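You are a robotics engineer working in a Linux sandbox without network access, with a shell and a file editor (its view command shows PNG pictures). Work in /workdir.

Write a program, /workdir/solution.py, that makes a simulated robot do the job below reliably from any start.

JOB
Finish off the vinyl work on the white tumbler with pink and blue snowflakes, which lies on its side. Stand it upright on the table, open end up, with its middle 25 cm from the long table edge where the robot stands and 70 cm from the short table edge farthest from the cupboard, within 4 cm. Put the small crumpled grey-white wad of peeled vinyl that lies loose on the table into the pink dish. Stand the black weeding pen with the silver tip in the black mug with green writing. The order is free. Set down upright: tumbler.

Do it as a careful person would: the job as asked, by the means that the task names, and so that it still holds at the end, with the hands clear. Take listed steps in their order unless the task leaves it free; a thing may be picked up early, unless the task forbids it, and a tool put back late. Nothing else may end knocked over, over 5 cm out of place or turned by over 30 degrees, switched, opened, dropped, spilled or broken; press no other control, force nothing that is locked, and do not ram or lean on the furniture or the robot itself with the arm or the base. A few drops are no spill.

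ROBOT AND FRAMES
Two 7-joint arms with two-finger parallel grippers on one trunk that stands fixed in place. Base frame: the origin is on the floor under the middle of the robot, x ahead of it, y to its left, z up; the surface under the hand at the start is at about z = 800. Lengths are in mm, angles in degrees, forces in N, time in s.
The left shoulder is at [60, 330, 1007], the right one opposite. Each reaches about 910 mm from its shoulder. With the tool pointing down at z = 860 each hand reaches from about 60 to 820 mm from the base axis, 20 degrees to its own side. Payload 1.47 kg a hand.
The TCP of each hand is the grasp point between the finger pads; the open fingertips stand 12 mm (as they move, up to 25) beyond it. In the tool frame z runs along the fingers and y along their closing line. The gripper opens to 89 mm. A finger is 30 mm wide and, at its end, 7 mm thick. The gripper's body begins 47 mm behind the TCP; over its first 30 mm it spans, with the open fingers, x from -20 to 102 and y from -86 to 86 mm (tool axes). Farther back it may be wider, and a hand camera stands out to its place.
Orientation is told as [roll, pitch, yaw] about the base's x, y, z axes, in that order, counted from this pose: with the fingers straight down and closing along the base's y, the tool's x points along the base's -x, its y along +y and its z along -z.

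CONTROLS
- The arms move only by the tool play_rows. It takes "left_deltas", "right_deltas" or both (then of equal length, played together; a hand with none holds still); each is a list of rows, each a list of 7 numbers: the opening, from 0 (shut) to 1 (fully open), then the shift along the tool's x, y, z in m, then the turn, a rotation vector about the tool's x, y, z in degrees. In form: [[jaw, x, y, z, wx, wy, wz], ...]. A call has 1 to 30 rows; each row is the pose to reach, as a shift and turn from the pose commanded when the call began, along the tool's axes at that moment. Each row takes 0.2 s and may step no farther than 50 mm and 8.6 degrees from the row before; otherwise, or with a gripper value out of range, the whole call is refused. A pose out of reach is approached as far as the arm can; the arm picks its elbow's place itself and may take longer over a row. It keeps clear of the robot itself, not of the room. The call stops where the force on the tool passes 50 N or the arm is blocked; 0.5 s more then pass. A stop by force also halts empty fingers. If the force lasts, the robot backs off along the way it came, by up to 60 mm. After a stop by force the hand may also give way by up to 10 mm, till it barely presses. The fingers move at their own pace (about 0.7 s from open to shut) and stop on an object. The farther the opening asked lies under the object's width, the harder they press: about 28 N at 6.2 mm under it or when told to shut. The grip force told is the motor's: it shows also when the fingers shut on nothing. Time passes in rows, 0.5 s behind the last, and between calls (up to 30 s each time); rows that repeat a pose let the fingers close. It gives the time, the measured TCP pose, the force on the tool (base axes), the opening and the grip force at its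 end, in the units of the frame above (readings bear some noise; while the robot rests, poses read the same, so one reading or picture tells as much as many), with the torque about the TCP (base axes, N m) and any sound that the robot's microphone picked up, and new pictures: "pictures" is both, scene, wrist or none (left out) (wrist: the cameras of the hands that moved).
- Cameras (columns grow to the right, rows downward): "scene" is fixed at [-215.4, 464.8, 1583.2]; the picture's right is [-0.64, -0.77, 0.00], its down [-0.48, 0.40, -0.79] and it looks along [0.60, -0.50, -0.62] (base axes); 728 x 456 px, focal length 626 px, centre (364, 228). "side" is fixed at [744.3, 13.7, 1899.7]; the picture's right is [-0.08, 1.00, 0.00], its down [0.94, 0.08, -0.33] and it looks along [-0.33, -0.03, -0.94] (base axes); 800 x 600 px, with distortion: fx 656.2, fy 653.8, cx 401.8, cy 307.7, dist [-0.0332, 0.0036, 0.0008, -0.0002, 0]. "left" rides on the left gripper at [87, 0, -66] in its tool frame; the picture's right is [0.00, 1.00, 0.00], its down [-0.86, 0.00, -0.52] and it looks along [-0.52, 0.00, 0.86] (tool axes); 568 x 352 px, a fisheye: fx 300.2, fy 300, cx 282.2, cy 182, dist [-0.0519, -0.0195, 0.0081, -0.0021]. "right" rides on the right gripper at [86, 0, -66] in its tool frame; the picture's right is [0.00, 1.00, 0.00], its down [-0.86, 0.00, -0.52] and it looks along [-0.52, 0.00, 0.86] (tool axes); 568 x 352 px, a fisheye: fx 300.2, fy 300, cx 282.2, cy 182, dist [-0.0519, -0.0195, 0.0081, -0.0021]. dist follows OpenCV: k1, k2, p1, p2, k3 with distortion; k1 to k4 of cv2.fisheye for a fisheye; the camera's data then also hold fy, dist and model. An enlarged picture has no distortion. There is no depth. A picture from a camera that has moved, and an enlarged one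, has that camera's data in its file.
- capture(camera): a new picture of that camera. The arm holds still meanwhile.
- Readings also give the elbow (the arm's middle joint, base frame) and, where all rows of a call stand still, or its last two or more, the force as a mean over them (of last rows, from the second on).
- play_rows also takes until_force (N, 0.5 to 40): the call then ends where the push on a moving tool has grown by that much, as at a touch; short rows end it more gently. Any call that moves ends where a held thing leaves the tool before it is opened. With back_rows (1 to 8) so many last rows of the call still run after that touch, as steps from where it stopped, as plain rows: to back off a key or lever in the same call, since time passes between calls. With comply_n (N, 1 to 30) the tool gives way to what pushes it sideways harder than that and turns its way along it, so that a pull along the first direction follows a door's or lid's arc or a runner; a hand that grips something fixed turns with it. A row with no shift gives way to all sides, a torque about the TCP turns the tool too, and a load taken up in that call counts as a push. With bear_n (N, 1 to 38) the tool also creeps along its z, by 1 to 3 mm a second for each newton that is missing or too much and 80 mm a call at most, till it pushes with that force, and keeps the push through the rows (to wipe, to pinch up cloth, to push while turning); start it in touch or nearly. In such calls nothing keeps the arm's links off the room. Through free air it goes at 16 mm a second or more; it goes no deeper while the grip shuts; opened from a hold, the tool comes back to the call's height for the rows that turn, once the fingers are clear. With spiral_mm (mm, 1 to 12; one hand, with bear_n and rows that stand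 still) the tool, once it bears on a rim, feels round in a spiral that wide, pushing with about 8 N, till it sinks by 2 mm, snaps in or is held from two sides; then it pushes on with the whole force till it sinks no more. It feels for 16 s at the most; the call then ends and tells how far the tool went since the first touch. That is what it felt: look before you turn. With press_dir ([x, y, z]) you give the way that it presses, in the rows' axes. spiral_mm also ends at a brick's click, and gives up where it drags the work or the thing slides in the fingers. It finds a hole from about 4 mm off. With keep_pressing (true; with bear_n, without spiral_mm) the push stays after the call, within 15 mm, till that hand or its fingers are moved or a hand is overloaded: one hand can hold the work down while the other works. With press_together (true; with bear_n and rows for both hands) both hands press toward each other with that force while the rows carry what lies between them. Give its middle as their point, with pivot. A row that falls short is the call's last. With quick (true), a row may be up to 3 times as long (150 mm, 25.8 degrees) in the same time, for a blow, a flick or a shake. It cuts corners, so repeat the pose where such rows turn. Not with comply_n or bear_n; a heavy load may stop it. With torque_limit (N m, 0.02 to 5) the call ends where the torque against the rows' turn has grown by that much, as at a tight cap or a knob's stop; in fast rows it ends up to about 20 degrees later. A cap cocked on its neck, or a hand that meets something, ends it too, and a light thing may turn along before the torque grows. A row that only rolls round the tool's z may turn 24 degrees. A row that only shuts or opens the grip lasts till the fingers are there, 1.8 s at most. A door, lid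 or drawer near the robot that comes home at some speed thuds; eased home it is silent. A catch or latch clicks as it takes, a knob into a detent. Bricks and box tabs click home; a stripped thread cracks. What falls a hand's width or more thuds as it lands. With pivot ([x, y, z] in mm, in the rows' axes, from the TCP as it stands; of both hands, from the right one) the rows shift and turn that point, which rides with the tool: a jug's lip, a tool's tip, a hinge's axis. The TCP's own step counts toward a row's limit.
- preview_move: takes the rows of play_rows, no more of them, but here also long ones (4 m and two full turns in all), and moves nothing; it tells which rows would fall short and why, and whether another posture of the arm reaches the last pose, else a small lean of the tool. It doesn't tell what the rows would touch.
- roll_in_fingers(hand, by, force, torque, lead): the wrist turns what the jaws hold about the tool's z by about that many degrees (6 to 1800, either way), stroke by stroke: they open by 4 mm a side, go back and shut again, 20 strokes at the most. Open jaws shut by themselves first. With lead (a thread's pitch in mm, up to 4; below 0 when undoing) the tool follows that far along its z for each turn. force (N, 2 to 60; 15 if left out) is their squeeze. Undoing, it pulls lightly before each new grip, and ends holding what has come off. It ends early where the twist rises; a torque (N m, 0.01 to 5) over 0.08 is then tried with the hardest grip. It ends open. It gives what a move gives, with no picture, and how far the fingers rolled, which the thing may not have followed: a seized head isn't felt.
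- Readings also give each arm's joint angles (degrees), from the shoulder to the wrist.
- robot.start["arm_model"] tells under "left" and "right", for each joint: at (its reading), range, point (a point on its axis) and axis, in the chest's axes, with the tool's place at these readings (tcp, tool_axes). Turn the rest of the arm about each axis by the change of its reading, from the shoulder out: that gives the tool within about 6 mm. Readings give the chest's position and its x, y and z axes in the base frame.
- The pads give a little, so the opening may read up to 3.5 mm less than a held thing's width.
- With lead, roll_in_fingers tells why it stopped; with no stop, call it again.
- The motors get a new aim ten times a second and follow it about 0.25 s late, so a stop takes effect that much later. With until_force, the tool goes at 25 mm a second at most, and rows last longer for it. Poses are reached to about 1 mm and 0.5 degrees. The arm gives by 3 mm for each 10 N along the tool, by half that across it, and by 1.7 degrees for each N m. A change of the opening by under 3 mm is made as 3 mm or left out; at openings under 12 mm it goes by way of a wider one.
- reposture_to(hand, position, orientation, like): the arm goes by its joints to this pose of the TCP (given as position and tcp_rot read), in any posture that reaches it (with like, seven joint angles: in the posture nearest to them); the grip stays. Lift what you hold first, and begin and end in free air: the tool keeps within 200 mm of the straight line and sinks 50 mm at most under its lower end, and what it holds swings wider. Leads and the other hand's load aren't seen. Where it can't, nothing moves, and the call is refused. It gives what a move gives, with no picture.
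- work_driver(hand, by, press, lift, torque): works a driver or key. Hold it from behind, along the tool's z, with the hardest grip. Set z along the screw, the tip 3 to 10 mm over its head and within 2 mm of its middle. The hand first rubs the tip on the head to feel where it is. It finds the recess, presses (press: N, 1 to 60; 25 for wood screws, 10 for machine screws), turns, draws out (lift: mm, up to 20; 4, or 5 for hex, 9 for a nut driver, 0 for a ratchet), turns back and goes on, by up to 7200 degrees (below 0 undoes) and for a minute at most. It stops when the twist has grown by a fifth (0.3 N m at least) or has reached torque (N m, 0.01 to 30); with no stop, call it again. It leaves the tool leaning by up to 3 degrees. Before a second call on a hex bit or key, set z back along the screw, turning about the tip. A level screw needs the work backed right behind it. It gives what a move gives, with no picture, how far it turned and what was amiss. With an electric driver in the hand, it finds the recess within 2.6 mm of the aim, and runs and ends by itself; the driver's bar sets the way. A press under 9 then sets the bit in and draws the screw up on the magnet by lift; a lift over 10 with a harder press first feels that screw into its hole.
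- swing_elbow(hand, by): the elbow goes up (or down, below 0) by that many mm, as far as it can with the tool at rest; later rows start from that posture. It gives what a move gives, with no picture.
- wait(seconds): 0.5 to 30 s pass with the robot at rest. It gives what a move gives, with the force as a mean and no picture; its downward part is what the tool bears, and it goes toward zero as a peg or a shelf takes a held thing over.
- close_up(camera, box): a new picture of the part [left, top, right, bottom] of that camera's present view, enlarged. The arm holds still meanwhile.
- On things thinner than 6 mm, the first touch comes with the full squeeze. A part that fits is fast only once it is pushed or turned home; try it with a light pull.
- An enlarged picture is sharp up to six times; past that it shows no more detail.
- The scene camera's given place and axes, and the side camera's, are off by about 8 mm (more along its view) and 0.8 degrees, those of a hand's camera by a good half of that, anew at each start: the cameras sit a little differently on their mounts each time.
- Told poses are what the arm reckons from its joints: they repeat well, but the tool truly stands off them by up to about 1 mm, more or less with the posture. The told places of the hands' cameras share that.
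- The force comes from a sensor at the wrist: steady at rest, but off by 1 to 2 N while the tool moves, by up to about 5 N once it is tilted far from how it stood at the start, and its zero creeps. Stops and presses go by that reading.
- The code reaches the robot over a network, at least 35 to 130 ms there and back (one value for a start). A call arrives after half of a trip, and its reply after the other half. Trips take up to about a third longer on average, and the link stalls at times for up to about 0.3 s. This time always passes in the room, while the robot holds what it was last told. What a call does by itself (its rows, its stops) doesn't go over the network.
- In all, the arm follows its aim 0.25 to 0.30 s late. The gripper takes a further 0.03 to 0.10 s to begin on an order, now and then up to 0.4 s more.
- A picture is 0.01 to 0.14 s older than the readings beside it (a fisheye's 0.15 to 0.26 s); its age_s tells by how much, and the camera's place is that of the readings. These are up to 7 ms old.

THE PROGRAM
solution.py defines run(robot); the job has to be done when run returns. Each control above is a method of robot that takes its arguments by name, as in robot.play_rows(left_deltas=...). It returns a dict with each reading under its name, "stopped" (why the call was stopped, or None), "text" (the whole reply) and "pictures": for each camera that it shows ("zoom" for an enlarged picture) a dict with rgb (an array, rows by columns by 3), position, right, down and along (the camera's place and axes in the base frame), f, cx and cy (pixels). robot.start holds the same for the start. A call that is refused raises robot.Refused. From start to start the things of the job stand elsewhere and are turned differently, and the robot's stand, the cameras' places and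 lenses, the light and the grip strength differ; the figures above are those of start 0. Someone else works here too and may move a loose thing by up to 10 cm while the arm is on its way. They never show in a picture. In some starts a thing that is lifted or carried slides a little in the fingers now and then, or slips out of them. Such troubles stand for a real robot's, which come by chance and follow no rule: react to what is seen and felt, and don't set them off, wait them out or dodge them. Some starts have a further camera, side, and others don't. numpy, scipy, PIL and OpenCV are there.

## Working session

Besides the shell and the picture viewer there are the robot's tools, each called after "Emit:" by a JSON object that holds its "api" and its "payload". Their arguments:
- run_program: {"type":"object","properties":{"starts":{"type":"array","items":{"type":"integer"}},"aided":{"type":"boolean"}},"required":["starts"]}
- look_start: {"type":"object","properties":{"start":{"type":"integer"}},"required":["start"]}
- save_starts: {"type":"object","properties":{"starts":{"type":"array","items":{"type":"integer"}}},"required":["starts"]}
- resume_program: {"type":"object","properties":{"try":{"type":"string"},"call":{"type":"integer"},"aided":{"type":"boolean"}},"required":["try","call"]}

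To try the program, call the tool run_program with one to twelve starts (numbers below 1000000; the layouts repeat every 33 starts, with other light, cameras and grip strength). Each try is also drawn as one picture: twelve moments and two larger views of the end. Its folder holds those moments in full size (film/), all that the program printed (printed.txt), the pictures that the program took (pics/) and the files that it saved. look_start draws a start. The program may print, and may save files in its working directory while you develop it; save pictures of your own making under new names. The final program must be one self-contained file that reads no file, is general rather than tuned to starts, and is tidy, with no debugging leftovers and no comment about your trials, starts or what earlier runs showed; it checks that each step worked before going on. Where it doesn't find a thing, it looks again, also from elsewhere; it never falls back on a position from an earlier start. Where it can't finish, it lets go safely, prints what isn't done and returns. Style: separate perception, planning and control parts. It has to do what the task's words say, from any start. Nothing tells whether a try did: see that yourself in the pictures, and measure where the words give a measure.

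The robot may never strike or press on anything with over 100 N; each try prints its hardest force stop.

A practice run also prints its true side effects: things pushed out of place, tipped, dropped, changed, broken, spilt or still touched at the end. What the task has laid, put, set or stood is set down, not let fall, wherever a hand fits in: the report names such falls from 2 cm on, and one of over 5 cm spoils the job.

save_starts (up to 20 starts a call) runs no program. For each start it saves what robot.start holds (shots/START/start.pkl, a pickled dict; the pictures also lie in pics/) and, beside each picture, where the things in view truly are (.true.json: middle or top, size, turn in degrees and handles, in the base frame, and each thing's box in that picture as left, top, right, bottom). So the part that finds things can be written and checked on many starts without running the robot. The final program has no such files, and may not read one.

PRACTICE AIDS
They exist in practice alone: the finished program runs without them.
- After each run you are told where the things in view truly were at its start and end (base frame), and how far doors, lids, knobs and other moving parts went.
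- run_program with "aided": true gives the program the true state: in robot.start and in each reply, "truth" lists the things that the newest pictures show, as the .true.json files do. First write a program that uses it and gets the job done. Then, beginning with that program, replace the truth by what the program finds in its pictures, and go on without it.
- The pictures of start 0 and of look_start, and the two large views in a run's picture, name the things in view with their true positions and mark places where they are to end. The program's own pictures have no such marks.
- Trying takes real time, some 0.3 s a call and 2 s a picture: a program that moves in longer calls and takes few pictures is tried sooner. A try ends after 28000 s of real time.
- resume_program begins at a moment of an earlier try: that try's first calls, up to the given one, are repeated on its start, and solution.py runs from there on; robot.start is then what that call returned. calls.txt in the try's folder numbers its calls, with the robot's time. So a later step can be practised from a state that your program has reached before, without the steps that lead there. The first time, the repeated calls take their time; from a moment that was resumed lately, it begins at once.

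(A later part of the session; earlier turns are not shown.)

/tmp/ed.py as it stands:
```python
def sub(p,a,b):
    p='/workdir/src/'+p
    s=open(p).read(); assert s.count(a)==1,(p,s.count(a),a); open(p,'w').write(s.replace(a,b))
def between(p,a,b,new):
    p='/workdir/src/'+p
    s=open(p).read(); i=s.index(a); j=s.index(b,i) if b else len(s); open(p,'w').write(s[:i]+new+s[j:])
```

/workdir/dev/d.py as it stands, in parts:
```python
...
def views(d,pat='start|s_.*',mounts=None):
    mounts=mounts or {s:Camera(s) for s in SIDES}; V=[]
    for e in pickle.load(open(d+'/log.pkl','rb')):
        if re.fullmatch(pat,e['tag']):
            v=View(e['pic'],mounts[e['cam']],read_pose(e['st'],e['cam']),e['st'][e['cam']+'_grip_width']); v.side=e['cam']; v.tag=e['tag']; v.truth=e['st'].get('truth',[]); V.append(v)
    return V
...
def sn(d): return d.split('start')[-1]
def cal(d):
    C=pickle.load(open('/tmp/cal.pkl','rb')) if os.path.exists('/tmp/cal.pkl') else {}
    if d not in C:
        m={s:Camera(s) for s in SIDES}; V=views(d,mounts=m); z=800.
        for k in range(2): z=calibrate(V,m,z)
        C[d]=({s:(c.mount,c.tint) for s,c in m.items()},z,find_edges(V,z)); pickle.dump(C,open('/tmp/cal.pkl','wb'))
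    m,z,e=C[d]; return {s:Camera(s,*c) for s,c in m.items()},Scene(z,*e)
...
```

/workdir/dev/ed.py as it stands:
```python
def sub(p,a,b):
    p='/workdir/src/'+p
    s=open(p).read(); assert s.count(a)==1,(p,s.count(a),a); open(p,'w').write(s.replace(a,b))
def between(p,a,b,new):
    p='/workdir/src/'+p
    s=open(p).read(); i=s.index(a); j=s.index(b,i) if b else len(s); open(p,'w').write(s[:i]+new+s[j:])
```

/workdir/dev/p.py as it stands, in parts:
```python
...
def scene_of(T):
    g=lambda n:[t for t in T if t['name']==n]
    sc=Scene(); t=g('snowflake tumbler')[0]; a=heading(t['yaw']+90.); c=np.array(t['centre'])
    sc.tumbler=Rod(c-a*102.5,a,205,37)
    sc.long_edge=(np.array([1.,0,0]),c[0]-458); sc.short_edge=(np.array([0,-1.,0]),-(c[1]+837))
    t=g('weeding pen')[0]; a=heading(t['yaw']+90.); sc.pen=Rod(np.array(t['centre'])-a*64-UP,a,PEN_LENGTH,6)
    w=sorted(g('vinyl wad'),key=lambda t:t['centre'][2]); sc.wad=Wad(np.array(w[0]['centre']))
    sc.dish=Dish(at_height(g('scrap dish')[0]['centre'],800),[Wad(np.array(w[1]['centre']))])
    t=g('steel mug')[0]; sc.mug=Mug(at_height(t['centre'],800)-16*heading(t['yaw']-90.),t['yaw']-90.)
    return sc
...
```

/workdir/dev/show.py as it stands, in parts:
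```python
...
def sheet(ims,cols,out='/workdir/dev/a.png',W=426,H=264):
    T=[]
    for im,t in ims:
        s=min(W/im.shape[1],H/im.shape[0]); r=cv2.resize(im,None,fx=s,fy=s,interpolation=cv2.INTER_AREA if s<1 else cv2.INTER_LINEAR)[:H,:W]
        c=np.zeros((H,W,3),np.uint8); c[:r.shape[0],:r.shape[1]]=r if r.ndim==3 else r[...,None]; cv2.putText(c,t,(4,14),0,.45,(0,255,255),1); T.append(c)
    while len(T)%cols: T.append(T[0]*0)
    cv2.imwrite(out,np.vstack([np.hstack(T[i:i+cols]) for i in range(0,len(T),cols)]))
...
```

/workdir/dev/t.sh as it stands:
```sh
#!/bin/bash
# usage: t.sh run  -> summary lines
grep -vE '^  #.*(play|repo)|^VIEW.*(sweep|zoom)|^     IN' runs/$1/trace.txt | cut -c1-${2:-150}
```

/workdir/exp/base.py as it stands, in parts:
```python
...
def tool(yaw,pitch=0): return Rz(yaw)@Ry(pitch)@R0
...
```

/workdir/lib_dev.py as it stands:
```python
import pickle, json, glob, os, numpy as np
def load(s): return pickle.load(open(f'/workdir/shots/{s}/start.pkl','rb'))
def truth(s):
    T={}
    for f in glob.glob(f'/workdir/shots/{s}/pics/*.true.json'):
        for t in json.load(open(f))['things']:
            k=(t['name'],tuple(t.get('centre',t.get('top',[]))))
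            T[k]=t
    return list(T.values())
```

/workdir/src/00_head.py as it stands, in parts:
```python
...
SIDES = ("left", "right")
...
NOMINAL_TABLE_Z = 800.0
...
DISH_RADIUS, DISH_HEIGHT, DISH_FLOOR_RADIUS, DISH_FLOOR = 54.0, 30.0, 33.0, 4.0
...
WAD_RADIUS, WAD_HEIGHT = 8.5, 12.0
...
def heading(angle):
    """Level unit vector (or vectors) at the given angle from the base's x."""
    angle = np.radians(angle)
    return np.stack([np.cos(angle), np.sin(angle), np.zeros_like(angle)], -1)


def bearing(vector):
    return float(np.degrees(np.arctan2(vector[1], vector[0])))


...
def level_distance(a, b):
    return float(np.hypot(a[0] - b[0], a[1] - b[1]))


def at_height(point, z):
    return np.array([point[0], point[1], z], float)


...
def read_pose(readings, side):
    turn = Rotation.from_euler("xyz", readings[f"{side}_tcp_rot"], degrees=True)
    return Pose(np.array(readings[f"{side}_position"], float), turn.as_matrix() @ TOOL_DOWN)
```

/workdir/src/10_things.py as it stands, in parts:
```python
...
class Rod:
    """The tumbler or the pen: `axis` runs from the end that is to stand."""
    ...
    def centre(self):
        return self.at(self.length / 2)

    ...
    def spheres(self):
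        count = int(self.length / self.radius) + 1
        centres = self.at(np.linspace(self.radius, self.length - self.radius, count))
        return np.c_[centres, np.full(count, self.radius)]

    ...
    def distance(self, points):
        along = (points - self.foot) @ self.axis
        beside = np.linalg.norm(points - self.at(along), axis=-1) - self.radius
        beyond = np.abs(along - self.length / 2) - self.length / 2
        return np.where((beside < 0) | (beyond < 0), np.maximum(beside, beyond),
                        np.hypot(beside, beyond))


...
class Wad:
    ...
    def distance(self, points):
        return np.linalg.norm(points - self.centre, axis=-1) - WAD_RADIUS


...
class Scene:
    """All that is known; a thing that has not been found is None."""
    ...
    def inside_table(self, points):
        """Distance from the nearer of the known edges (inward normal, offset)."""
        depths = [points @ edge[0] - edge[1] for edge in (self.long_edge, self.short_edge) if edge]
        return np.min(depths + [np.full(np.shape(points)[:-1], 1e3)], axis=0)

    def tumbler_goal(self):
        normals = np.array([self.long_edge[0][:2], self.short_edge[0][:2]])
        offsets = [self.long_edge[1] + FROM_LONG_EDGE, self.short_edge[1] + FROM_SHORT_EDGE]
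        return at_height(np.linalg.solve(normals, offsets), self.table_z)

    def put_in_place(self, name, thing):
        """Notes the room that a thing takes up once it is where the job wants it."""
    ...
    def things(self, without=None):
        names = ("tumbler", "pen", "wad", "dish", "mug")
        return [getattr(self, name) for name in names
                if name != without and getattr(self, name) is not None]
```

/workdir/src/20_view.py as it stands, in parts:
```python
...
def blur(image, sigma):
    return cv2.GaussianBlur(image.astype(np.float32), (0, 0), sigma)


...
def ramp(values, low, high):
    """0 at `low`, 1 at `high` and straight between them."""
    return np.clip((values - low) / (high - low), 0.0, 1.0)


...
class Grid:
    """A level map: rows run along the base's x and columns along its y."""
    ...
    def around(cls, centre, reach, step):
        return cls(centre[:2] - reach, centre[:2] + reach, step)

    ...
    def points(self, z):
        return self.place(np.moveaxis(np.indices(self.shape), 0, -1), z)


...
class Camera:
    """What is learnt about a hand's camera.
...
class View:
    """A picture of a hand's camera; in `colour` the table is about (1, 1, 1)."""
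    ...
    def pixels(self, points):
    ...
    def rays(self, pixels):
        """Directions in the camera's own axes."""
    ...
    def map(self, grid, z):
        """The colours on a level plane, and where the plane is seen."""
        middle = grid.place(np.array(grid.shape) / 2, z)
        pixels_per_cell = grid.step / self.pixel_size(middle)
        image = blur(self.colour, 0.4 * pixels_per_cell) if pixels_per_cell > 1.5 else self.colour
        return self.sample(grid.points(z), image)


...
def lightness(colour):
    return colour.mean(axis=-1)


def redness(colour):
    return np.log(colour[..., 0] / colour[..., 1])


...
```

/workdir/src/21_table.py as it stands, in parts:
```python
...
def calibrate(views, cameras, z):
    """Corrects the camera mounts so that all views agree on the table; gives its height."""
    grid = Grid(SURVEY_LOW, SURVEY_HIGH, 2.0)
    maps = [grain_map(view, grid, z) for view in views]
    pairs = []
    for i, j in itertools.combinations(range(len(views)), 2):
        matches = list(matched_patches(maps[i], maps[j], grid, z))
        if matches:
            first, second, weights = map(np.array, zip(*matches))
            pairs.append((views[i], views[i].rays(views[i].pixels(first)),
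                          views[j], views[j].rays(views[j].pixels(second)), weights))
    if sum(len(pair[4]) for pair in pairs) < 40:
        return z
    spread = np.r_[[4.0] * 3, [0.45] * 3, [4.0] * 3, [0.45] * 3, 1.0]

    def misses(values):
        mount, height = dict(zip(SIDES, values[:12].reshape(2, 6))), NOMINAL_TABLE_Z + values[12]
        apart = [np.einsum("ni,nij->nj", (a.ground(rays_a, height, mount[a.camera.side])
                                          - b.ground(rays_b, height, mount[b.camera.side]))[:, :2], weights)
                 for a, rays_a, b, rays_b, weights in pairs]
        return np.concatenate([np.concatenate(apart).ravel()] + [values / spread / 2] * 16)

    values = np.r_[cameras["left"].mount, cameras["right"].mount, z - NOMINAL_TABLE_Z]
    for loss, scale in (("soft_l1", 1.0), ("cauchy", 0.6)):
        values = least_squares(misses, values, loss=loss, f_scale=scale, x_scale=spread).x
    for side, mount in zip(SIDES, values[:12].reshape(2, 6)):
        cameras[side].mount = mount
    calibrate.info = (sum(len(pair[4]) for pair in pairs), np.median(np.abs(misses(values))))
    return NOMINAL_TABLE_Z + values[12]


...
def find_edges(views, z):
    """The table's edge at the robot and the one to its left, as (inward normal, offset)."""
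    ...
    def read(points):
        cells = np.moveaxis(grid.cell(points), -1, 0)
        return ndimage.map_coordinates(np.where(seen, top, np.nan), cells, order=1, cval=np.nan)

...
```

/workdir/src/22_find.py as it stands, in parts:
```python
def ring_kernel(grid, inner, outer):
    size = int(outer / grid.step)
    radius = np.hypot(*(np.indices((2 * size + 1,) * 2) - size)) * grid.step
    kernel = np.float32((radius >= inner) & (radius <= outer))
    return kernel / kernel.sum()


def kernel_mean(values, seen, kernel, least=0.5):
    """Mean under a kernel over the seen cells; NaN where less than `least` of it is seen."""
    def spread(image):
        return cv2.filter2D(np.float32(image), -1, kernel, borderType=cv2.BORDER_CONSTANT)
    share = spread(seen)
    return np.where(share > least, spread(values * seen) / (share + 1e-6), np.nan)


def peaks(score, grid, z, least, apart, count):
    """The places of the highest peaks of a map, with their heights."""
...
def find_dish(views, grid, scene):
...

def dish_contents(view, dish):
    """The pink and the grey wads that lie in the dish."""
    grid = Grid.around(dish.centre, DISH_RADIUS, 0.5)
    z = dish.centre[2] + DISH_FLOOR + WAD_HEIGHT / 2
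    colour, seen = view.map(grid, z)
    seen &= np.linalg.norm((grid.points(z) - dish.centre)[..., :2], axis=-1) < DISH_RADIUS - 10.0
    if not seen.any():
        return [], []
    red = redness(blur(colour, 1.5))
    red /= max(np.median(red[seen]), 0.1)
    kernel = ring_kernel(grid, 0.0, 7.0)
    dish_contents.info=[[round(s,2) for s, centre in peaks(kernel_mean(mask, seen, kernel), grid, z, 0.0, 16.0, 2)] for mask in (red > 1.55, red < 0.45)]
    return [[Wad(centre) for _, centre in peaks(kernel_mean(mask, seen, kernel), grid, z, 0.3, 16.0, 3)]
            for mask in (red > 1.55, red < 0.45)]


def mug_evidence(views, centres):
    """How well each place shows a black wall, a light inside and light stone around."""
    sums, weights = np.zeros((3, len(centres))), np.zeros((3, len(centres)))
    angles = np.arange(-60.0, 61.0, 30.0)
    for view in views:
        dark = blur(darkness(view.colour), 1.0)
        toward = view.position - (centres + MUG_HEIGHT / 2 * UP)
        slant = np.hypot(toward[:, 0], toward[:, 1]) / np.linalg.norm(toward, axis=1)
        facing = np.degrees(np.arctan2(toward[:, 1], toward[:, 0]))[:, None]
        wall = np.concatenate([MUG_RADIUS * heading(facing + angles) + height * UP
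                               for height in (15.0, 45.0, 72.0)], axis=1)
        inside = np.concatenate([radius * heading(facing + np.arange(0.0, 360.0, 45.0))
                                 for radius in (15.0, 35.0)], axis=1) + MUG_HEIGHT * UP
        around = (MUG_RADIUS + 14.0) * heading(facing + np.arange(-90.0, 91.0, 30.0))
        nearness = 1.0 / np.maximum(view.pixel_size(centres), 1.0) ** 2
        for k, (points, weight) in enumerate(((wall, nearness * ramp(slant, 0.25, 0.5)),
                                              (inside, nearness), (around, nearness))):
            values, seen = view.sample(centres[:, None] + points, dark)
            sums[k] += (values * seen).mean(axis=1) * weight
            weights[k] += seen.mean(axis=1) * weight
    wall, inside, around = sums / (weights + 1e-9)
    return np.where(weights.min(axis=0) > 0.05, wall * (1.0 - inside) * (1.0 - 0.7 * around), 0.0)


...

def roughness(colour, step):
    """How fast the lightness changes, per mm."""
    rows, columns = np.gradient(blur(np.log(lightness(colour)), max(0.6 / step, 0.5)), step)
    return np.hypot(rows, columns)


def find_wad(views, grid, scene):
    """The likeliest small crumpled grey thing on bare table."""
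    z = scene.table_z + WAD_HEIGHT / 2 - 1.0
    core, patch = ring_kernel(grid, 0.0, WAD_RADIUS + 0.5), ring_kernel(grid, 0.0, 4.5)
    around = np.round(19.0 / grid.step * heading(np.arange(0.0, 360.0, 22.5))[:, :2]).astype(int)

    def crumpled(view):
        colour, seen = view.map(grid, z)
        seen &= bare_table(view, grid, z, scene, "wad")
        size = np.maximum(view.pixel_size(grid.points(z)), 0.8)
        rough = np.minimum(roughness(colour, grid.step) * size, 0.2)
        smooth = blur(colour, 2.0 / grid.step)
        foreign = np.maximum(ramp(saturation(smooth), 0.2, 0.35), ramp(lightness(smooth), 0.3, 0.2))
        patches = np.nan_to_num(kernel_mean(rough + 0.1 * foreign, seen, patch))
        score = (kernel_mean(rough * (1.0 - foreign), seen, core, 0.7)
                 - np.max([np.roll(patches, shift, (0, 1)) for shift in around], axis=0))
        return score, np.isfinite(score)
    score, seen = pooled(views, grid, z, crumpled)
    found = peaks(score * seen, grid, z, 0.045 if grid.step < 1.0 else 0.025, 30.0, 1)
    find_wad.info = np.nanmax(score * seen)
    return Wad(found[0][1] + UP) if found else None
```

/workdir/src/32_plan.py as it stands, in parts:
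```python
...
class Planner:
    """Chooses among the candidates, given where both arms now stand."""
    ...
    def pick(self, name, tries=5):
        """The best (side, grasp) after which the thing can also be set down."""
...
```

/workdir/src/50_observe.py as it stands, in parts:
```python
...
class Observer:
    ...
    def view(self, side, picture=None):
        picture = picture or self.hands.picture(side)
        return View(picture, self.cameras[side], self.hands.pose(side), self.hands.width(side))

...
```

```bash
cd /workdir && dev/t.sh 011_start5 170 | grep -v ^VIEW | head -30; grep -n -B14 'did not close' runs/011_start0/trace.txt runs/011_start4/trace.txt | cut -d- -f3- | cut -c1-220
```

```text
calibrate -> 799 (2975 0.446) 12.5s
calibrate -> 799 (3219 0.417) 14.0s
find_edges -> (([ 1. -0.  0.] 180) ([-0. -1. -0.] -949)) (0.946 0.594 0.0676) 9.0s
find_lying_tumbler -> Rod[635.9 113.9 836.4] b158 z0.00 (0.837 0.602 [634.  120.  858.6] 160 ..) 19.0s
find_dish -> [574.  -66.  799.4] (0.82 0.08) 3.3s
find_mug -> Mug[ 307.  -239.   799.4] h-36.0 ((0.7 0.34) (0.39 0.06) (0.37 0.03)) 8.0s
find_pen -> Rod[252.  -41.  805.4] b0 z0.00 (0.909 0.851 0.915 1.36) 8.0s
find_wad -> [884.  694.  805.4] 0.0972 3.7s
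===== wad
find_dish -> [573.1 -66.9 799.4] (0.96) 
dish_contents -> (([583.6 -76.9 809.4]) ()) ((0.97 0) ()) 
find_wad -> None 0.000951 
find_wad -> None 0.0189 
find_wad -> None 0.00116 
find_wad -> None 0.0145 
find_wad -> None 0.00101 
find_wad -> None 0.0177 
find_wad -> [890.  696.  805.4] 0.123 1.4s
find_wad -> None 0.000775 
find_wad -> [1143.   601.   805.4] 0.0383 
SETBACK Setback('no camera can be brought over the place')
===== wad
find_dish -> [574.9 -68.7 799.4] (0.95) 
dish_contents -> (([585.4 -78.7 809.4]) ()) ((0.98 0) ()) 
SETBACK Setback('no camera can be brought over the place')
===== wad
find_dish -> [574.9 -68.7 799.4] (0.95) 
dish_contents -> (([585.4 -78.7 809.4]) ()) ((0.98 0) ()) 
SETBACK Setback('no camera can be brought over the place')
===== pen
  # 85 122.7 play l 8 [476.9, 159.1, 833.9] F [0.3, 0.2, 0.2] w 37.7 0.1 
  # 86 127.0 play l 23 [476.9, 158.7, 824.6] F [0.2, 0.5, 0.8] w 37.7 0.1 stopped in row 18 (left hand): the force on the tool changed by as much as was asked; the 
lower_to_touch left P[476.9 158.6 829.7] x-150 z0 t0 -> -5.05  6.3s
  # 87 127.8 play l 1 [477.0, 158.7, 825.5] F [0.4, -0.1, 0.3] w 37.7 0.0 
  # 88 128.8 play l 1 [476.8, 158.7, 826.6] F [0.2, 0.0, 0.2] w 22.8 0.0 
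  # 89 130.1 play l 1 [476.8, 158.7, 826.6] F [0.0, -0.2, 0.4] w 19.6 0.0 
  # 90 130.9 play l 1 [476.8, 158.7, 826.6] F [0.0, -0.1, 0.2] w 15.5 0.0 
  # 91 132.2 play l 1 [476.8, 158.7, 826.6] F [0.0, -0.2, 0.3] w 12.7 0.0 
  # 92 133.6 play l 1 [476.8, 158.7, 826.6] F [0.1, -0.1, 0.3] w 9.2 0.1 
  # 93 134.9 play l 1 [476.8, 158.7, 826.6] F [0.0, -0.1, 0.3] w 4.8 0.0 
  # 94 136.1 play l 3 [476.8, 158.7, 826.6] F [0.1, 0.0, 0.2] w 8.0 0.0 
  # 95 137.5 play l 3 [476.8, 158.7, 826.6] F [0.0, 0.0, 0.3] w 0.0 22.5 
  # 96 139.2 play l 3 [476.8, 158.7, 826.6] F [0.1, -0.1, 0.3] w 37.9 0.1 
  # 97 140.8 play l 5 [477.1, 158.6, 894.6] F [0.3, 0.0, -0.1] w 37.9 0.0 
runs/011_start0/trace.txt:87:SETBACK Setback('the fingers did not close on the wad')

  # 149 172.8 play l 8 [401.6, 118.7, 832.9] F [0.1, 0.0, -0.6] w 38.3 0.1 
  # 150 176.7 play l 24 [402.3, 118.4, 824.8] F [0.2, 0.2, -0.2] w 38.3 0.0 stopped in row 17 (left hand): the force on the tool changed by as much as was asked; the 
lower_to_touch left P[402.5 118.9 827.7] x-0 z0 t0 -> -2.88  5.3s
  # 151 177.4 play l 1 [402.2, 118.6, 825.9] F [0.0, 0.0, -0.5] w 38.3 0.0 
  # 152 178.4 play l 1 [402.0, 118.7, 826.1] F [0.2, 0.1, -0.5] w 23.2 0.0 
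  # 153 179.7 play l 1 [402.0, 118.7, 826.1] F [0.1, 0.1, -0.6] w 19.1 0.1 
  # 154 181.0 play l 1 [402.0, 118.7, 826.1] F [0.0, 0.1, -0.4] w 16.5 0.0 
  # 155 182.2 play l 1 [402.0, 118.7, 826.1] F [0.0, 0.1, -0.5] w 12.5 0.1 
  # 156 183.7 play l 1 [402.0, 118.7, 826.1] F [0.0, 0.1, -0.5] w 8.7 0.0 
  # 157 185.0 play l 1 [402.0, 118.7, 826.1] F [-0.2, 0.1, -0.6] w 5.5 0.0 
  # 158 186.2 play l 3 [402.0, 118.7, 826.1] F [0.0, 0.1, -0.5] w 9.3 0.1 
  # 159 187.5 play l 3 [402.0, 118.7, 826.1] F [0.0, 0.1, -0.5] w 0.0 20.1 
  # 160 189.1 play l 3 [402.0, 118.7, 826.1] F [0.0, 0.1, -0.5] w 38.0 0.0 
  # 161 190.7 play l 5 [403.2, 118.6, 892.8] F [0.0, 0.2, -0.7] w 38.0 0.0 
runs/011_start4/trace.txt:147:SETBACK Setback('the fingers did not close on the wad')
```

```bash
cd /workdir && cat dev/show.py dev/d.py | head -90; grep -n 'VIEW' runs/011_start4/trace.txt | grep -E 'put_pen|dish/examine/zoom' | cut -c1-90; grep -h calibrate runs/011_*/trace.txt
```

```text
import pickle,cv2,numpy as np,sys,re
def sheet(ims,cols,out='/workdir/dev/a.png',W=426,H=264):
    T=[]
    for im,t in ims:
        s=min(W/im.shape[1],H/im.shape[0]); r=cv2.resize(im,None,fx=s,fy=s,interpolation=cv2.INTER_AREA if s<1 else cv2.INTER_LINEAR)[:H,:W]
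        c=np.zeros((H,W,3),np.uint8); c[:r.shape[0],:r.shape[1]]=r if r.ndim==3 else r[...,None]; cv2.putText(c,t,(4,14),0,.45,(0,255,255),1); T.append(c)
    while len(T)%cols: T.append(T[0]*0)
    cv2.imwrite(out,np.vstack([np.hstack(T[i:i+cols]) for i in range(0,len(T),cols)]))
if __name__=='__main__':
    ims=[]
    for d in sys.argv[3:]:
        for e in pickle.load(open(d+'/log.pkl','rb')):
            if re.fullmatch(sys.argv[1],e['tag']): ims.append((e['pic']['rgb'][...,::-1].copy(),d.split('start')[-1]+' '+e['cam'][0]+' '+e['tag']))
    sheet(ims,int(sys.argv[2]))
import sys,glob,pickle,time,re,os
sys.path.insert(0,'/workdir/dev'); sys.path.insert(0,'/workdir')
from show import sheet
_src=''.join(open(f).read() for f in sorted(glob.glob('/workdir/src/[0-4]*.py')))
open('/tmp/allsrc.py','w').write(_src)
exec(compile(_src,'/tmp/allsrc.py','exec'))
np.set_printoptions(precision=2,suppress=True,linewidth=170)
RUNS=sorted(glob.glob('/workdir/runs/00[578]_*'),key=lambda d:int(d.split('start')[-1]))
def views(d,pat='start|s_.*',mounts=None):
    mounts=mounts or {s:Camera(s) for s in SIDES}; V=[]
    for e in pickle.load(open(d+'/log.pkl','rb')):
        if re.fullmatch(pat,e['tag']):
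            v=View(e['pic'],mounts[e['cam']],read_pose(e['st'],e['cam']),e['st'][e['cam']+'_grip_width']); v.side=e['cam']; v.tag=e['tag']; v.truth=e['st'].get('truth',[]); V.append(v)
    return V
def show(c,k=150): return np.clip(c[...,::-1]*k if c.ndim==3 else c*k,0,255).astype(np.uint8).copy()
def up(a): return a[::-1,::-1].copy()
def sn(d): return d.split('start')[-1]
def cal(d):
    C=pickle.load(open('/tmp/cal.pkl','rb')) if os.path.exists('/tmp/cal.pkl') else {}
    if d not in C:
        m={s:Camera(s) for s in SIDES}; V=views(d,mounts=m); z=800.
        for k in range(2): z=calibrate(V,m,z)
        C[d]=({s:(c.mount,c.tint) for s,c in m.items()},z,find_edges(V,z)); pickle.dump(C,open('/tmp/cal.pkl','wb'))
    m,z,e=C[d]; return {s:Camera(s,*c) for s,c in m.items()},Scene(z,*e)
def tr(V,name,first=True,size1=None):
    for v in V:
        for t in v.truth:
            if t['name']==name and (size1 is None or t['size'][1]==size1): return t
def true_scene(V,sc):
    t=tr(V,'snowflake tumbler')
    if t: a=heading(t['yaw']+90.) if t['tilt']>45 else UP; sc.tumbler=Rod(np.array(t['centre'])-a*102.5,a,205,37)
    t=tr(V,'weeding pen')
    if t: a=heading(t['yaw']+90.); sc.pen=Rod(np.array(t['centre'])-a*64-UP,a,PEN_LENGTH,6)
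    t=tr(V,'scrap dish')
    if t: sc.dish=Dish(at_height(t['centre'],800))
    t=tr(V,'steel mug')
    if t: sc.mug=Mug(at_height(t['centre'],800)-16*heading(t['yaw']-90.),t['yaw']-105.)
    return sc
G=Grid((130,-700),(900,700),2.)
54:VIEW 15 right wad/prepare/look_into_dish/dish/examine/zoom
152:VIEW 44 left wad/prepare/look_into_dish/dish/examine/zoom
196:VIEW 51 left check/wad/is_in_place/look_into_dish/dish/examine/zoom
202:VIEW 53 left wad/prepare/look_into_dish/dish/examine/zoom
251:VIEW 59 right check/wad/is_in_place/look_into_dish/dish/examine/zoom
288:VIEW 65 left put_pen bler[638,113,837]-112/90 wad[381,-116,807]-21/154 dish[379,-131,8
292:VIEW 66 left put_pen bler[638,113,837]-112/90 wad[381,-116,807]-21/154 dish[379,-131,8
433:VIEW 100 left check/wad/is_in_place/look_into_dish/dish/examine/zoom
calibrate -> 803 (3148 0.673) 12.4s
calibrate -> 803 (3180 0.632) 14.8s
calibrate -> 800 (3310 0.436) 11.8s
calibrate -> 800 (3321 0.416) 16.0s
calibrate -> 800 (3045 0.294) 15.5s
calibrate -> 800 (3180 0.272) 11.6s
calibrate -> 802 (2559 0.539) 4.7s
calibrate -> 802 (2771 0.532) 10.1s
calibrate -> 801 (3024 0.444) 4.4s
calibrate -> 801 (3077 0.417) 9.7s
calibrate -> 799 (2975 0.446) 12.5s
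calibrate -> 799 (3219 0.417) 14.0s
```

```bash
cd /workdir && cat > dev/v.py <<'EOF'
import sys,pickle; sys.path.insert(0,'/workdir/dev')
from show import sheet
ims=[]
for a in sys.argv[2:]:
    d,idx=a.split(':'); L=pickle.load(open(f'/workdir/runs/{d}/log.pkl','rb'))
    for i in map(int,idx.split(',')): ims.append((L[i]['pic']['rgb'][...,::-1].copy(),f"{d[-7:]} {i} {L[i]['cam'][0]} {L[i]['tag'][-28:]}"))
sheet(ims,int(sys.argv[1]))
EOF
python3 dev/v.py 3 011_start4:15,44,51,59,65,66,17,19,16
```

```text
(no output)
```

View /workdir/dev/a.png

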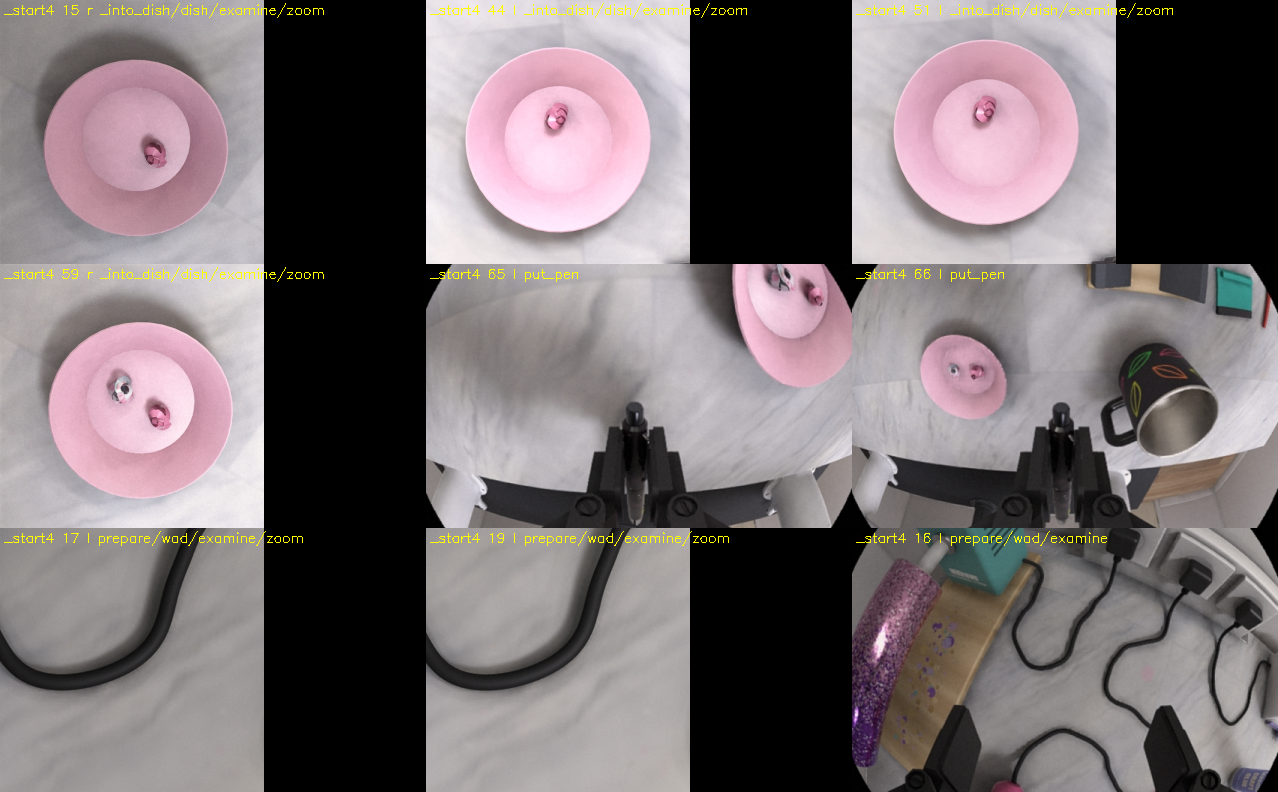

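```bash
cd /workdir && cat > dev/mc.py <<'EOF'
import sys; sys.argv,args=sys.argv[:1],sys.argv[1:]
exec(open('/workdir/dev/p.py').read().split("if __name__")[0])
name,seed,N=args[0],int(args[1]),int(args[2]); rng=np.random.default_rng(seed); bad=0
for k in range(N):
    s=int(rng.integers(23)); st=load(s); sc=scene_of(truth(s)); P=Planner(st,sc)
    if name!='wad': sc.put_in_place('wad',None)
    if name=='tumbler': sc.put_in_place('pen',None)
    t=getattr(sc,name); goal={'wad':sc.dish.centre,'pen':sc.mug.centre,'tumbler':sc.tumbler_goal()}[name]
    while True:
        c=t.centre+rng.uniform(0,1)*(goal-t.centre)+rng.normal(0,45 if name!='wad' else 90,3); c[2]=t.centre[2]
        if name=='wad': new=Wad(c); sp=np.r_[c,7][None]
        else: a=heading(rng.uniform(0,360)); new=Rod(c-a*t.length/2,a,t.length,t.radius); sp=new.spheres()
        if sc.inside_table(c)>8 and min((o.distance(sp[:,:3])-sp[:,3]).min() for o in sc.things(name))>0 and level_distance(c,sc.mug.centre)>45 and level_distance(c,sc.dish.centre)>45: break
    setattr(sc,name,new); t0=time.time(); side,g=P.pick(name)
    if g is None:
        bad+=1; print(s,name,c,'b',round(bearing(new.axis)) if name!='wad' else '', 'gaps',{type(o).__name__:round((o.distance(sp[:,:3])-sp[:,3]).min()) for o in sc.things(name)},round(time.time()-t0,1),flush=True)
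print(name,'failed',bad,'of',N)
EOF
(python3 dev/mc.py pen 1 60 > /tmp/a.txt &  python3 dev/mc.py tumbler 1 60 > /tmp/b.txt; python3 dev/mc.py wad 1 40 > /tmp/c.txt; wait); cat /tmp/a.txt /tmp/b.txt /tmp/c.txt
```

```text
10 pen [ 289. -124.  806.] b -44 gaps {'Rod': 335, 'Dish': 161, 'Mug': 56} 0.0
20 pen [ 264. -158.  806.] b 9 gaps {'Rod': 329, 'Dish': 178, 'Mug': 7} 0.0
3 pen [ 292. -124.  806.] b 23 gaps {'Rod': 317, 'Dish': 134, 'Mug': 52} 0.0
8 pen [259. -99. 806.] b -48 gaps {'Rod': 378, 'Dish': 171, 'Mug': 54} 0.0
14 pen [278. -80. 806.] b 71 gaps {'Rod': 264, 'Dish': 125, 'Mug': 3} 35.1
10 pen [233. -74. 806.] b -75 gaps {'Rod': 334, 'Dish': 245, 'Mug': 39} 0.0
2 pen [272. -37. 806.] b -13 gaps {'Rod': 325, 'Dish': 139, 'Mug': 52} 0.0
14 pen [ 222. -107.  806.] b -19 gaps {'Rod': 344, 'Dish': 131, 'Mug': 21} 0.0
10 pen [ 213. -123.  806.] b -117 gaps {'Rod': 337, 'Dish': 260, 'Mug': 19} 0.0
0 pen [ 216. -223.  806.] b 49 gaps {'Rod': 433, 'Dish': 275, 'Mug': 22} 16.2
12 pen [ 318. -113.  806.] b -160 gaps {'Rod': 253, 'Dish': 104, 'Mug': 10} 0.0
pen failed 11 of 60
tumbler failed 0 of 60
1 wad [ 488. -131.  806.] b  gaps {'Rod': 163, 'Dish': 12, 'Mug': 339} 0.4
17 wad [353.  18. 806.] b  gaps {'Rod': 25, 'Dish': 15, 'Mug': 133} 0.5
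6 wad [262. -56. 806.] b  gaps {'Rod': 2, 'Dish': 134, 'Mug': 241} 0.4
10 wad [304. -24. 806.] b  gaps {'Rod': 4, 'Dish': 214, 'Mug': 158} 0.3
wad failed 4 of 40
```

```bash
cd /workdir && cat > dev/o.py <<'EOF'
exec(open('/workdir/dev/d.py').read())
def runs(pat): return sorted(glob.glob('/workdir/runs/'+pat),key=lambda d:(d.split('/')[-1][:3],int(sn(d))))
def calof(d):
    m,z,e=pickle.load(open(d+'/cal.pkl','rb')); return {s:Camera(s,*c) for s,c in m.items()},Scene(z,*e)
def vs(d,pat,m):
    V=[]
    for i,e in enumerate(pickle.load(open(d+'/log.pkl','rb'))):
        if re.fullmatch(pat,e['tag']):
            v=View(e['pic'],m[e['cam']],read_pose(e['st'],e['cam']),e['st'][e['cam']+'_grip_width']); v.i=i; v.tag=e['tag']; v.truth=e['st'].get('truth',[]); v.raw=e['pic']['rgb']; V.append(v)
    return V
EOF
cat > /tmp/z.py <<'EOF'
exec(open('/workdir/dev/o.py').read())
import inspect
src=inspect.getsource(calibrate)
for d in runs(sys.argv[1]):
  for sp in (1.0,0.1):
    exec(src.replace('[0.45] * 3, 1.0]',f'[0.45] * 3, {sp}]'))
    m={s:Camera(s) for s in SIDES}; V=vs(d,'survey/sweep',m); z=800.
    for k in range(2): z=calibrate(V,m,z)
    sc=Scene(z,*find_edges(V,z)); out=[]
    for v in vs(d,'prepare/wad/examine/zoom|take',m):
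        W=[t for t in v.truth if t['name']=='vinyl wad' and t['centre'][2]<808]
        if not W: continue
        c=np.array(W[0]['centre'])
        if np.linalg.norm(v.position-c)>330 or (v.tag=='take' and np.linalg.norm(v.tool.p-c)>100): continue
        f=find_wad([v],Grid.around(c,32,.5),sc)
        if f: out.append((f.centre-c)[:2].round(1).tolist())
    print(d[-10:],sp,round(z,1),np.round(calibrate.info[1],2),m['left'].mount.round(1),m['right'].mount.round(1),round(sc.long_edge[1],1),round(sc.short_edge[1],1),out[:4],flush=True)
EOF
python3 /tmp/z.py '011_start[03]' > /tmp/a.txt & python3 /tmp/z.py '011_start[14]' > /tmp/b.txt; wait; cat /tmp/a.txt /tmp/b.txt
```

```text
011_start0 1.0 802.9 0.63 [-3.8  5.7 -2.3  0.  -0.1 -0.2] [-5.  -2.5 -2.9 -0.1  0.3 -0.2] 179.8 -998.9 [[-0.5, 0.0], [-1.5, 0.5], [1.5, -1.5], [0.5, 3.0]]
011_start0 0.1 802.9 0.63 [-3.8  5.7 -2.2  0.  -0.1 -0.2] [-5.  -2.5 -2.9 -0.1  0.3 -0.2] 179.8 -998.9 [[-0.5, 0.0], [-1.5, 0.5], [1.5, -1.5], [0.5, 3.0]]
011_start3 1.0 802.0 0.53 [-3.4  5.6  2.7  0.3 -0.2 -0.3] [-8.2 -0.4 13.   0.2  0.5  0.1] 179.4 -996.9 [[-2.0, 3.0], [1.5, 1.0]]
011_start3 0.1 801.9 0.53 [-3.4  5.6  2.7  0.3 -0.2 -0.3] [-8.2 -0.4 13.   0.2  0.5  0.1] 179.4 -996.9 [[-2.0, 3.0], [1.5, 1.0]]
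011_start1 1.0 800.3 0.42 [-0.6 -1.3  3.5  0.1 -0.  -0.2] [-3.2 -1.3 -2.  -0.   0.5  0.8] 179.0 -899.0 [[-2.0, -1.0], [0.0, -3.0]]
011_start1 0.1 800.0 0.41 [-0.6 -1.3  3.7  0.1 -0.  -0.2] [-3.1 -1.3 -1.7 -0.   0.5  0.8] 179.0 -899.1 [[-2.0, -0.5], [0.0, -3.0]]
011_start4 1.0 800.9 0.42 [-4.1  0.2  2.4 -0.2 -0.3 -0.3] [ 3.4  3.4 -8.4 -0.2 -0.  -0.1] 180.0 -951.3 [[-0.5, 0.5], [0.5, 2.0], [0.0, 1.5], [0.0, 3.0]]
011_start4 0.1 800.7 0.42 [-4.1  0.2  2.5 -0.2 -0.3 -0.3] [ 3.4  3.4 -8.2 -0.2 -0.1 -0.1] 179.9 -951.4 [[-0.5, 0.5], [0.5, 2.0], [0.5, 1.5], [0.0, 3.0]]
```

```bash
cd /workdir && cat > /tmp/e.py <<'EOF'
exec(open('/workdir/dev/ed.py').read())
between('21_table.py','    spread = np.r_[','    for side, mount in zip(SIDES','''    spread = np.r_[[4.0] * 3, [0.45] * 3, [4.0] * 3, [0.45] * 3, 1.0]

    def misses(values, outlier):
        mounts = dict(zip(SIDES, values[:12].reshape(2, 6)))
        height = NOMINAL_TABLE_Z + values[12]

        def ground(view, rays):
            return view.ground(rays, height, mounts[view.camera.side])[:, :2]
        apart = np.concatenate([np.einsum("ni,nij->nj", ground(*first) - ground(*second), weights)
                                for first, second, weights in pairs]).ravel()
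        damped = np.sign(apart) * outlier * np.sqrt(np.log1p((apart / outlier) ** 2))
        return np.r_[damped, 2.0 * values / spread]

    values = np.r_[cameras["left"].mount, cameras["right"].mount, z - NOMINAL_TABLE_Z]
    for outlier in (3.0, 0.6):
        values = least_squares(misses, values, x_scale=spread, args=(outlier,)).x
''')
between('21_table.py','            pairs.append((views[i]','        return z\n','''            pairs.append(((views[i], views[i].rays(views[i].pixels(first))),
                          (views[j], views[j].rays(views[j].pixels(second))), weights))
    if sum(len(weights) for _, _, weights in pairs) < 40:
''')
sub('21_table.py','(sum(len(pair[4]) for pair in pairs), np.median(np.abs(misses(values))))','(sum(len(pair[2]) for pair in pairs), np.median(np.abs(misses(values,100.))))')
EOF
python3 /tmp/e.py; sed -i 's/for sp in (1.0,0.1)/for sp in (1.0,0.2)/' /tmp/z.py;  python3 /tmp/z.py '011_start[035]' > /tmp/a.txt & python3 /tmp/z.py '011_start[124]' > /tmp/b.txt; wait; cat /tmp/a.txt /tmp/b.txt
```

```text
011_start0 1.0 802.5 0.66 [-3.8  5.7 -1.9  0.  -0.1 -0.2] [-5.  -2.4 -2.5 -0.1  0.3 -0.2] 179.8 -999.0 [[-0.5, 0.0], [-1.5, 0.5], [1.5, -1.5], [0.5, 3.0]]
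011_start0 0.2 800.5 0.75 [-3.7  5.5  0.   0.  -0.1 -0.3] [-5.  -2.3 -0.6 -0.1  0.3 -0.2] 179.7 -999.9 [[0.5, 0.5], [-1.0, 0.5], [1.5, -0.5], [0.5, 3.0]]
011_start3 1.0 801.8 0.54 [-3.3  5.5  2.9  0.2 -0.3 -0.3] [-8.1 -0.4 13.1  0.2  0.5  0.1] 179.4 -996.9 [[-2.0, 2.5], [1.5, 1.0]]
011_start3 0.2 800.3 0.57 [-2.9  5.6  4.2  0.3 -0.3 -0.3] [-7.9 -0.2 14.4  0.2  0.5  0. ] 179.2 -997.6 [[-2.0, 2.0], [2.0, 1.0]]
011_start5 1.0 799.3 0.43 [-1.2 -0.9  2.6 -0.4  0.   0.2] [ 4.9  4.5 -9.  -0.4 -0.3 -0.1] 180.4 -949.3 []
011_start5 0.2 799.8 0.43 [-1.3 -0.9  2.2 -0.4  0.   0.2] [ 4.9  4.5 -9.3 -0.4 -0.3 -0.1] 180.5 -949.2 []
011_start1 1.0 800.3 0.42 [-0.6 -1.3  3.5  0.1 -0.  -0.2] [-3.1 -1.3 -2.  -0.   0.5  0.8] 179.0 -899.0 [[-2.0, -1.0], [0.0, -3.0]]
011_start1 0.2 800.1 0.42 [-0.6 -1.3  3.6  0.1 -0.  -0.2] [-3.1 -1.3 -1.8 -0.   0.5  0.8] 179.0 -899.1 [[-2.0, -0.5], [0.0, -3.0]]
011_start2 1.0 799.7 0.27 [ 8.7 -1.4 -3.6  0.1 -0.2  0.4] [-6.2  1.9 -2.2  0.2 -0.  -0.2] 229.5 -999.8 [[0.0, -1.0], [1.0, -2.0]]
011_start2 0.2 799.9 0.28 [ 8.6 -1.4 -3.8  0.1 -0.2  0.4] [-6.3  1.9 -2.4  0.2 -0.  -0.2] 229.5 -999.7 [[0.0, -1.0], [1.0, -2.0]]
011_start4 1.0 800.8 0.42 [-4.1  0.2  2.4 -0.2 -0.3 -0.3] [ 3.4  3.4 -8.3 -0.2 -0.1 -0.1] 180.0 -951.3 [[-0.5, 0.5], [0.5, 2.0], [0.5, 1.5], [0.0, 3.0]]
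011_start4 0.2 800.2 0.43 [-4.1  0.2  3.  -0.2 -0.3 -0.3] [ 3.6  3.5 -7.6 -0.2 -0.1 -0.1] 179.9 -951.6 [[-0.5, 0.5], [0.5, 2.0], [0.5, 1.5], [0.0, 3.0]]
```

```bash
cd /workdir && cat > /tmp/e.py <<'EOF'
exec(open('/workdir/dev/ed.py').read())
sub('21_table.py','[0.45] * 3, 1.0]','[0.45] * 3, 0.4]')
between('22_find.py','def dish_contents','def mug_evidence','''def roughness(colour, step):
    """How fast the lightness changes, per mm."""
    rows, columns = np.gradient(blur(np.log(lightness(colour)), max(0.6 / step, 0.5)), step)
    return np.hypot(rows, columns)


def dish_contents(view, dish):
    """The pink and the grey wads that lie in the dish."""
    grid = Grid.around(dish.centre, DISH_RADIUS, 0.5)
    z = dish.centre[2] + DISH_FLOOR + WAD_HEIGHT / 2
    colour, seen = view.map(grid, z)
    seen &= np.linalg.norm((grid.points(z) - dish.centre)[..., :2], axis=-1) < DISH_RADIUS - 10.0
    if not seen.any():
        return [], []
    red = redness(blur(colour, 1.5))
    red /= max(np.percentile(red[seen], 75), 0.1)
    crumpled = ramp(blur(roughness(colour, grid.step), 1.5 / grid.step), 0.03, 0.06)
    kernel = ring_kernel(grid, 0.0, 7.0)
    scores = [kernel_mean(crumpled * tinted, seen, kernel) for tinted in (red > 1.2, red < 0.45)]
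    dish_contents.info=[[round(s,2) for s, centre in peaks(score, grid, z, 0.0, 16.0, 2)] for score in scores]
    return [[Wad(centre) for _, centre in peaks(score, grid, z, 0.3, 16.0, 3)] for score in scores]


''')
s=open('/workdir/src/22_find.py').read()
i=s.rindex('def roughness'); j=s.index('def find_wad')
open('/workdir/src/22_find.py','w').write(s[:i]+s[j:])
EOF
python3 /tmp/e.py; cat > /tmp/dc.py <<'EOF'
exec(open('/workdir/dev/o.py').read())
for d in runs(sys.argv[1]):
    m,sc=calof(d); out=[]
    for v in vs(d,'.*dish/examine/zoom',m):
        D=[t for t in v.truth if t['name']=='scrap dish']
        if not D: continue
        c=at_height(D[0]['centre'],sc.table_z); n=sum(t['name']=='vinyl wad' and level_distance(t['centre'],c)<40 for t in v.truth)
        f=find_dish([v],Grid.around(c,104,.9),sc); p,g=dish_contents(v,f)
        out.append(f"{n}|{round(find_dish.info[0],2)} {dish_contents.info}".replace(', ',','))
    print(d[-10:],*out)
EOF
python3 /tmp/dc.py '01[01]*'
```

```text
010_start0 1|0.94 [[0.98,0.07],[]] 1|0.96 [[0.99,0.07],[]] 1|0.96 [[0.99,0.08],[]] 1|0.96 [[0.99,0.07],[]] 1|0.96 [[0.99,0.07],[]] 1|0.95 [[0.99,0.02],[]] 1|0.95 [[0.99,0.07],[]] 2|0.94 [[1.0,0.0],[0.92,0.0]]
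011_start0 1|0.95 [[0.98,0.08],[]] 1|0.96 [[0.99,0.06],[]] 2|0.95 [[0.99,0.07],[0.92,0.0]]
011_start1 1|0.94 [[0.98,0.01],[]] 2|0.96 [[0.98,0.05],[0.98,0.0]]
011_start2 1|0.97 [[1.0,0.02],[]] 2|0.96 [[0.97,0.03],[0.93,0.0]] 2|0.95 [[0.99,0.0],[0.89,0.0]]
011_start3 1|0.95 [[0.95,0.02],[]] 2|0.93 [[1.0,0.03],[0.89,0.0]]
011_start4 1|0.97 [[0.97,0.03],[]] 1|0.72 [[0.86,0.03],[0.02,0.0]] 1|0.91 [[0.87,0.04],[]] 1|0.8 [[0.86,0.04],[0.01,0.0]] 2|0.89 [[0.95,0.04],[0.73,0.18]] 2|0.9 [[0.87,0.05],[0.62,0.0]]
011_start5 1|0.95 [[1.0,0.01],[]] 1|0.95 [[1.0,0.01],[]] 1|0.95 [[1.0,0.02],[]] 1|0.94 [[1.0,0.02],[]] 1|0.95 [[1.0,0.02],[]] 1|0.95 [[1.0,0.02],[]] 1|0.95 [[1.0,0.03],[]] 1|0.95 [[1.0,0.02],[]] 1|0.95 [[1.0,0.03],[]]
```

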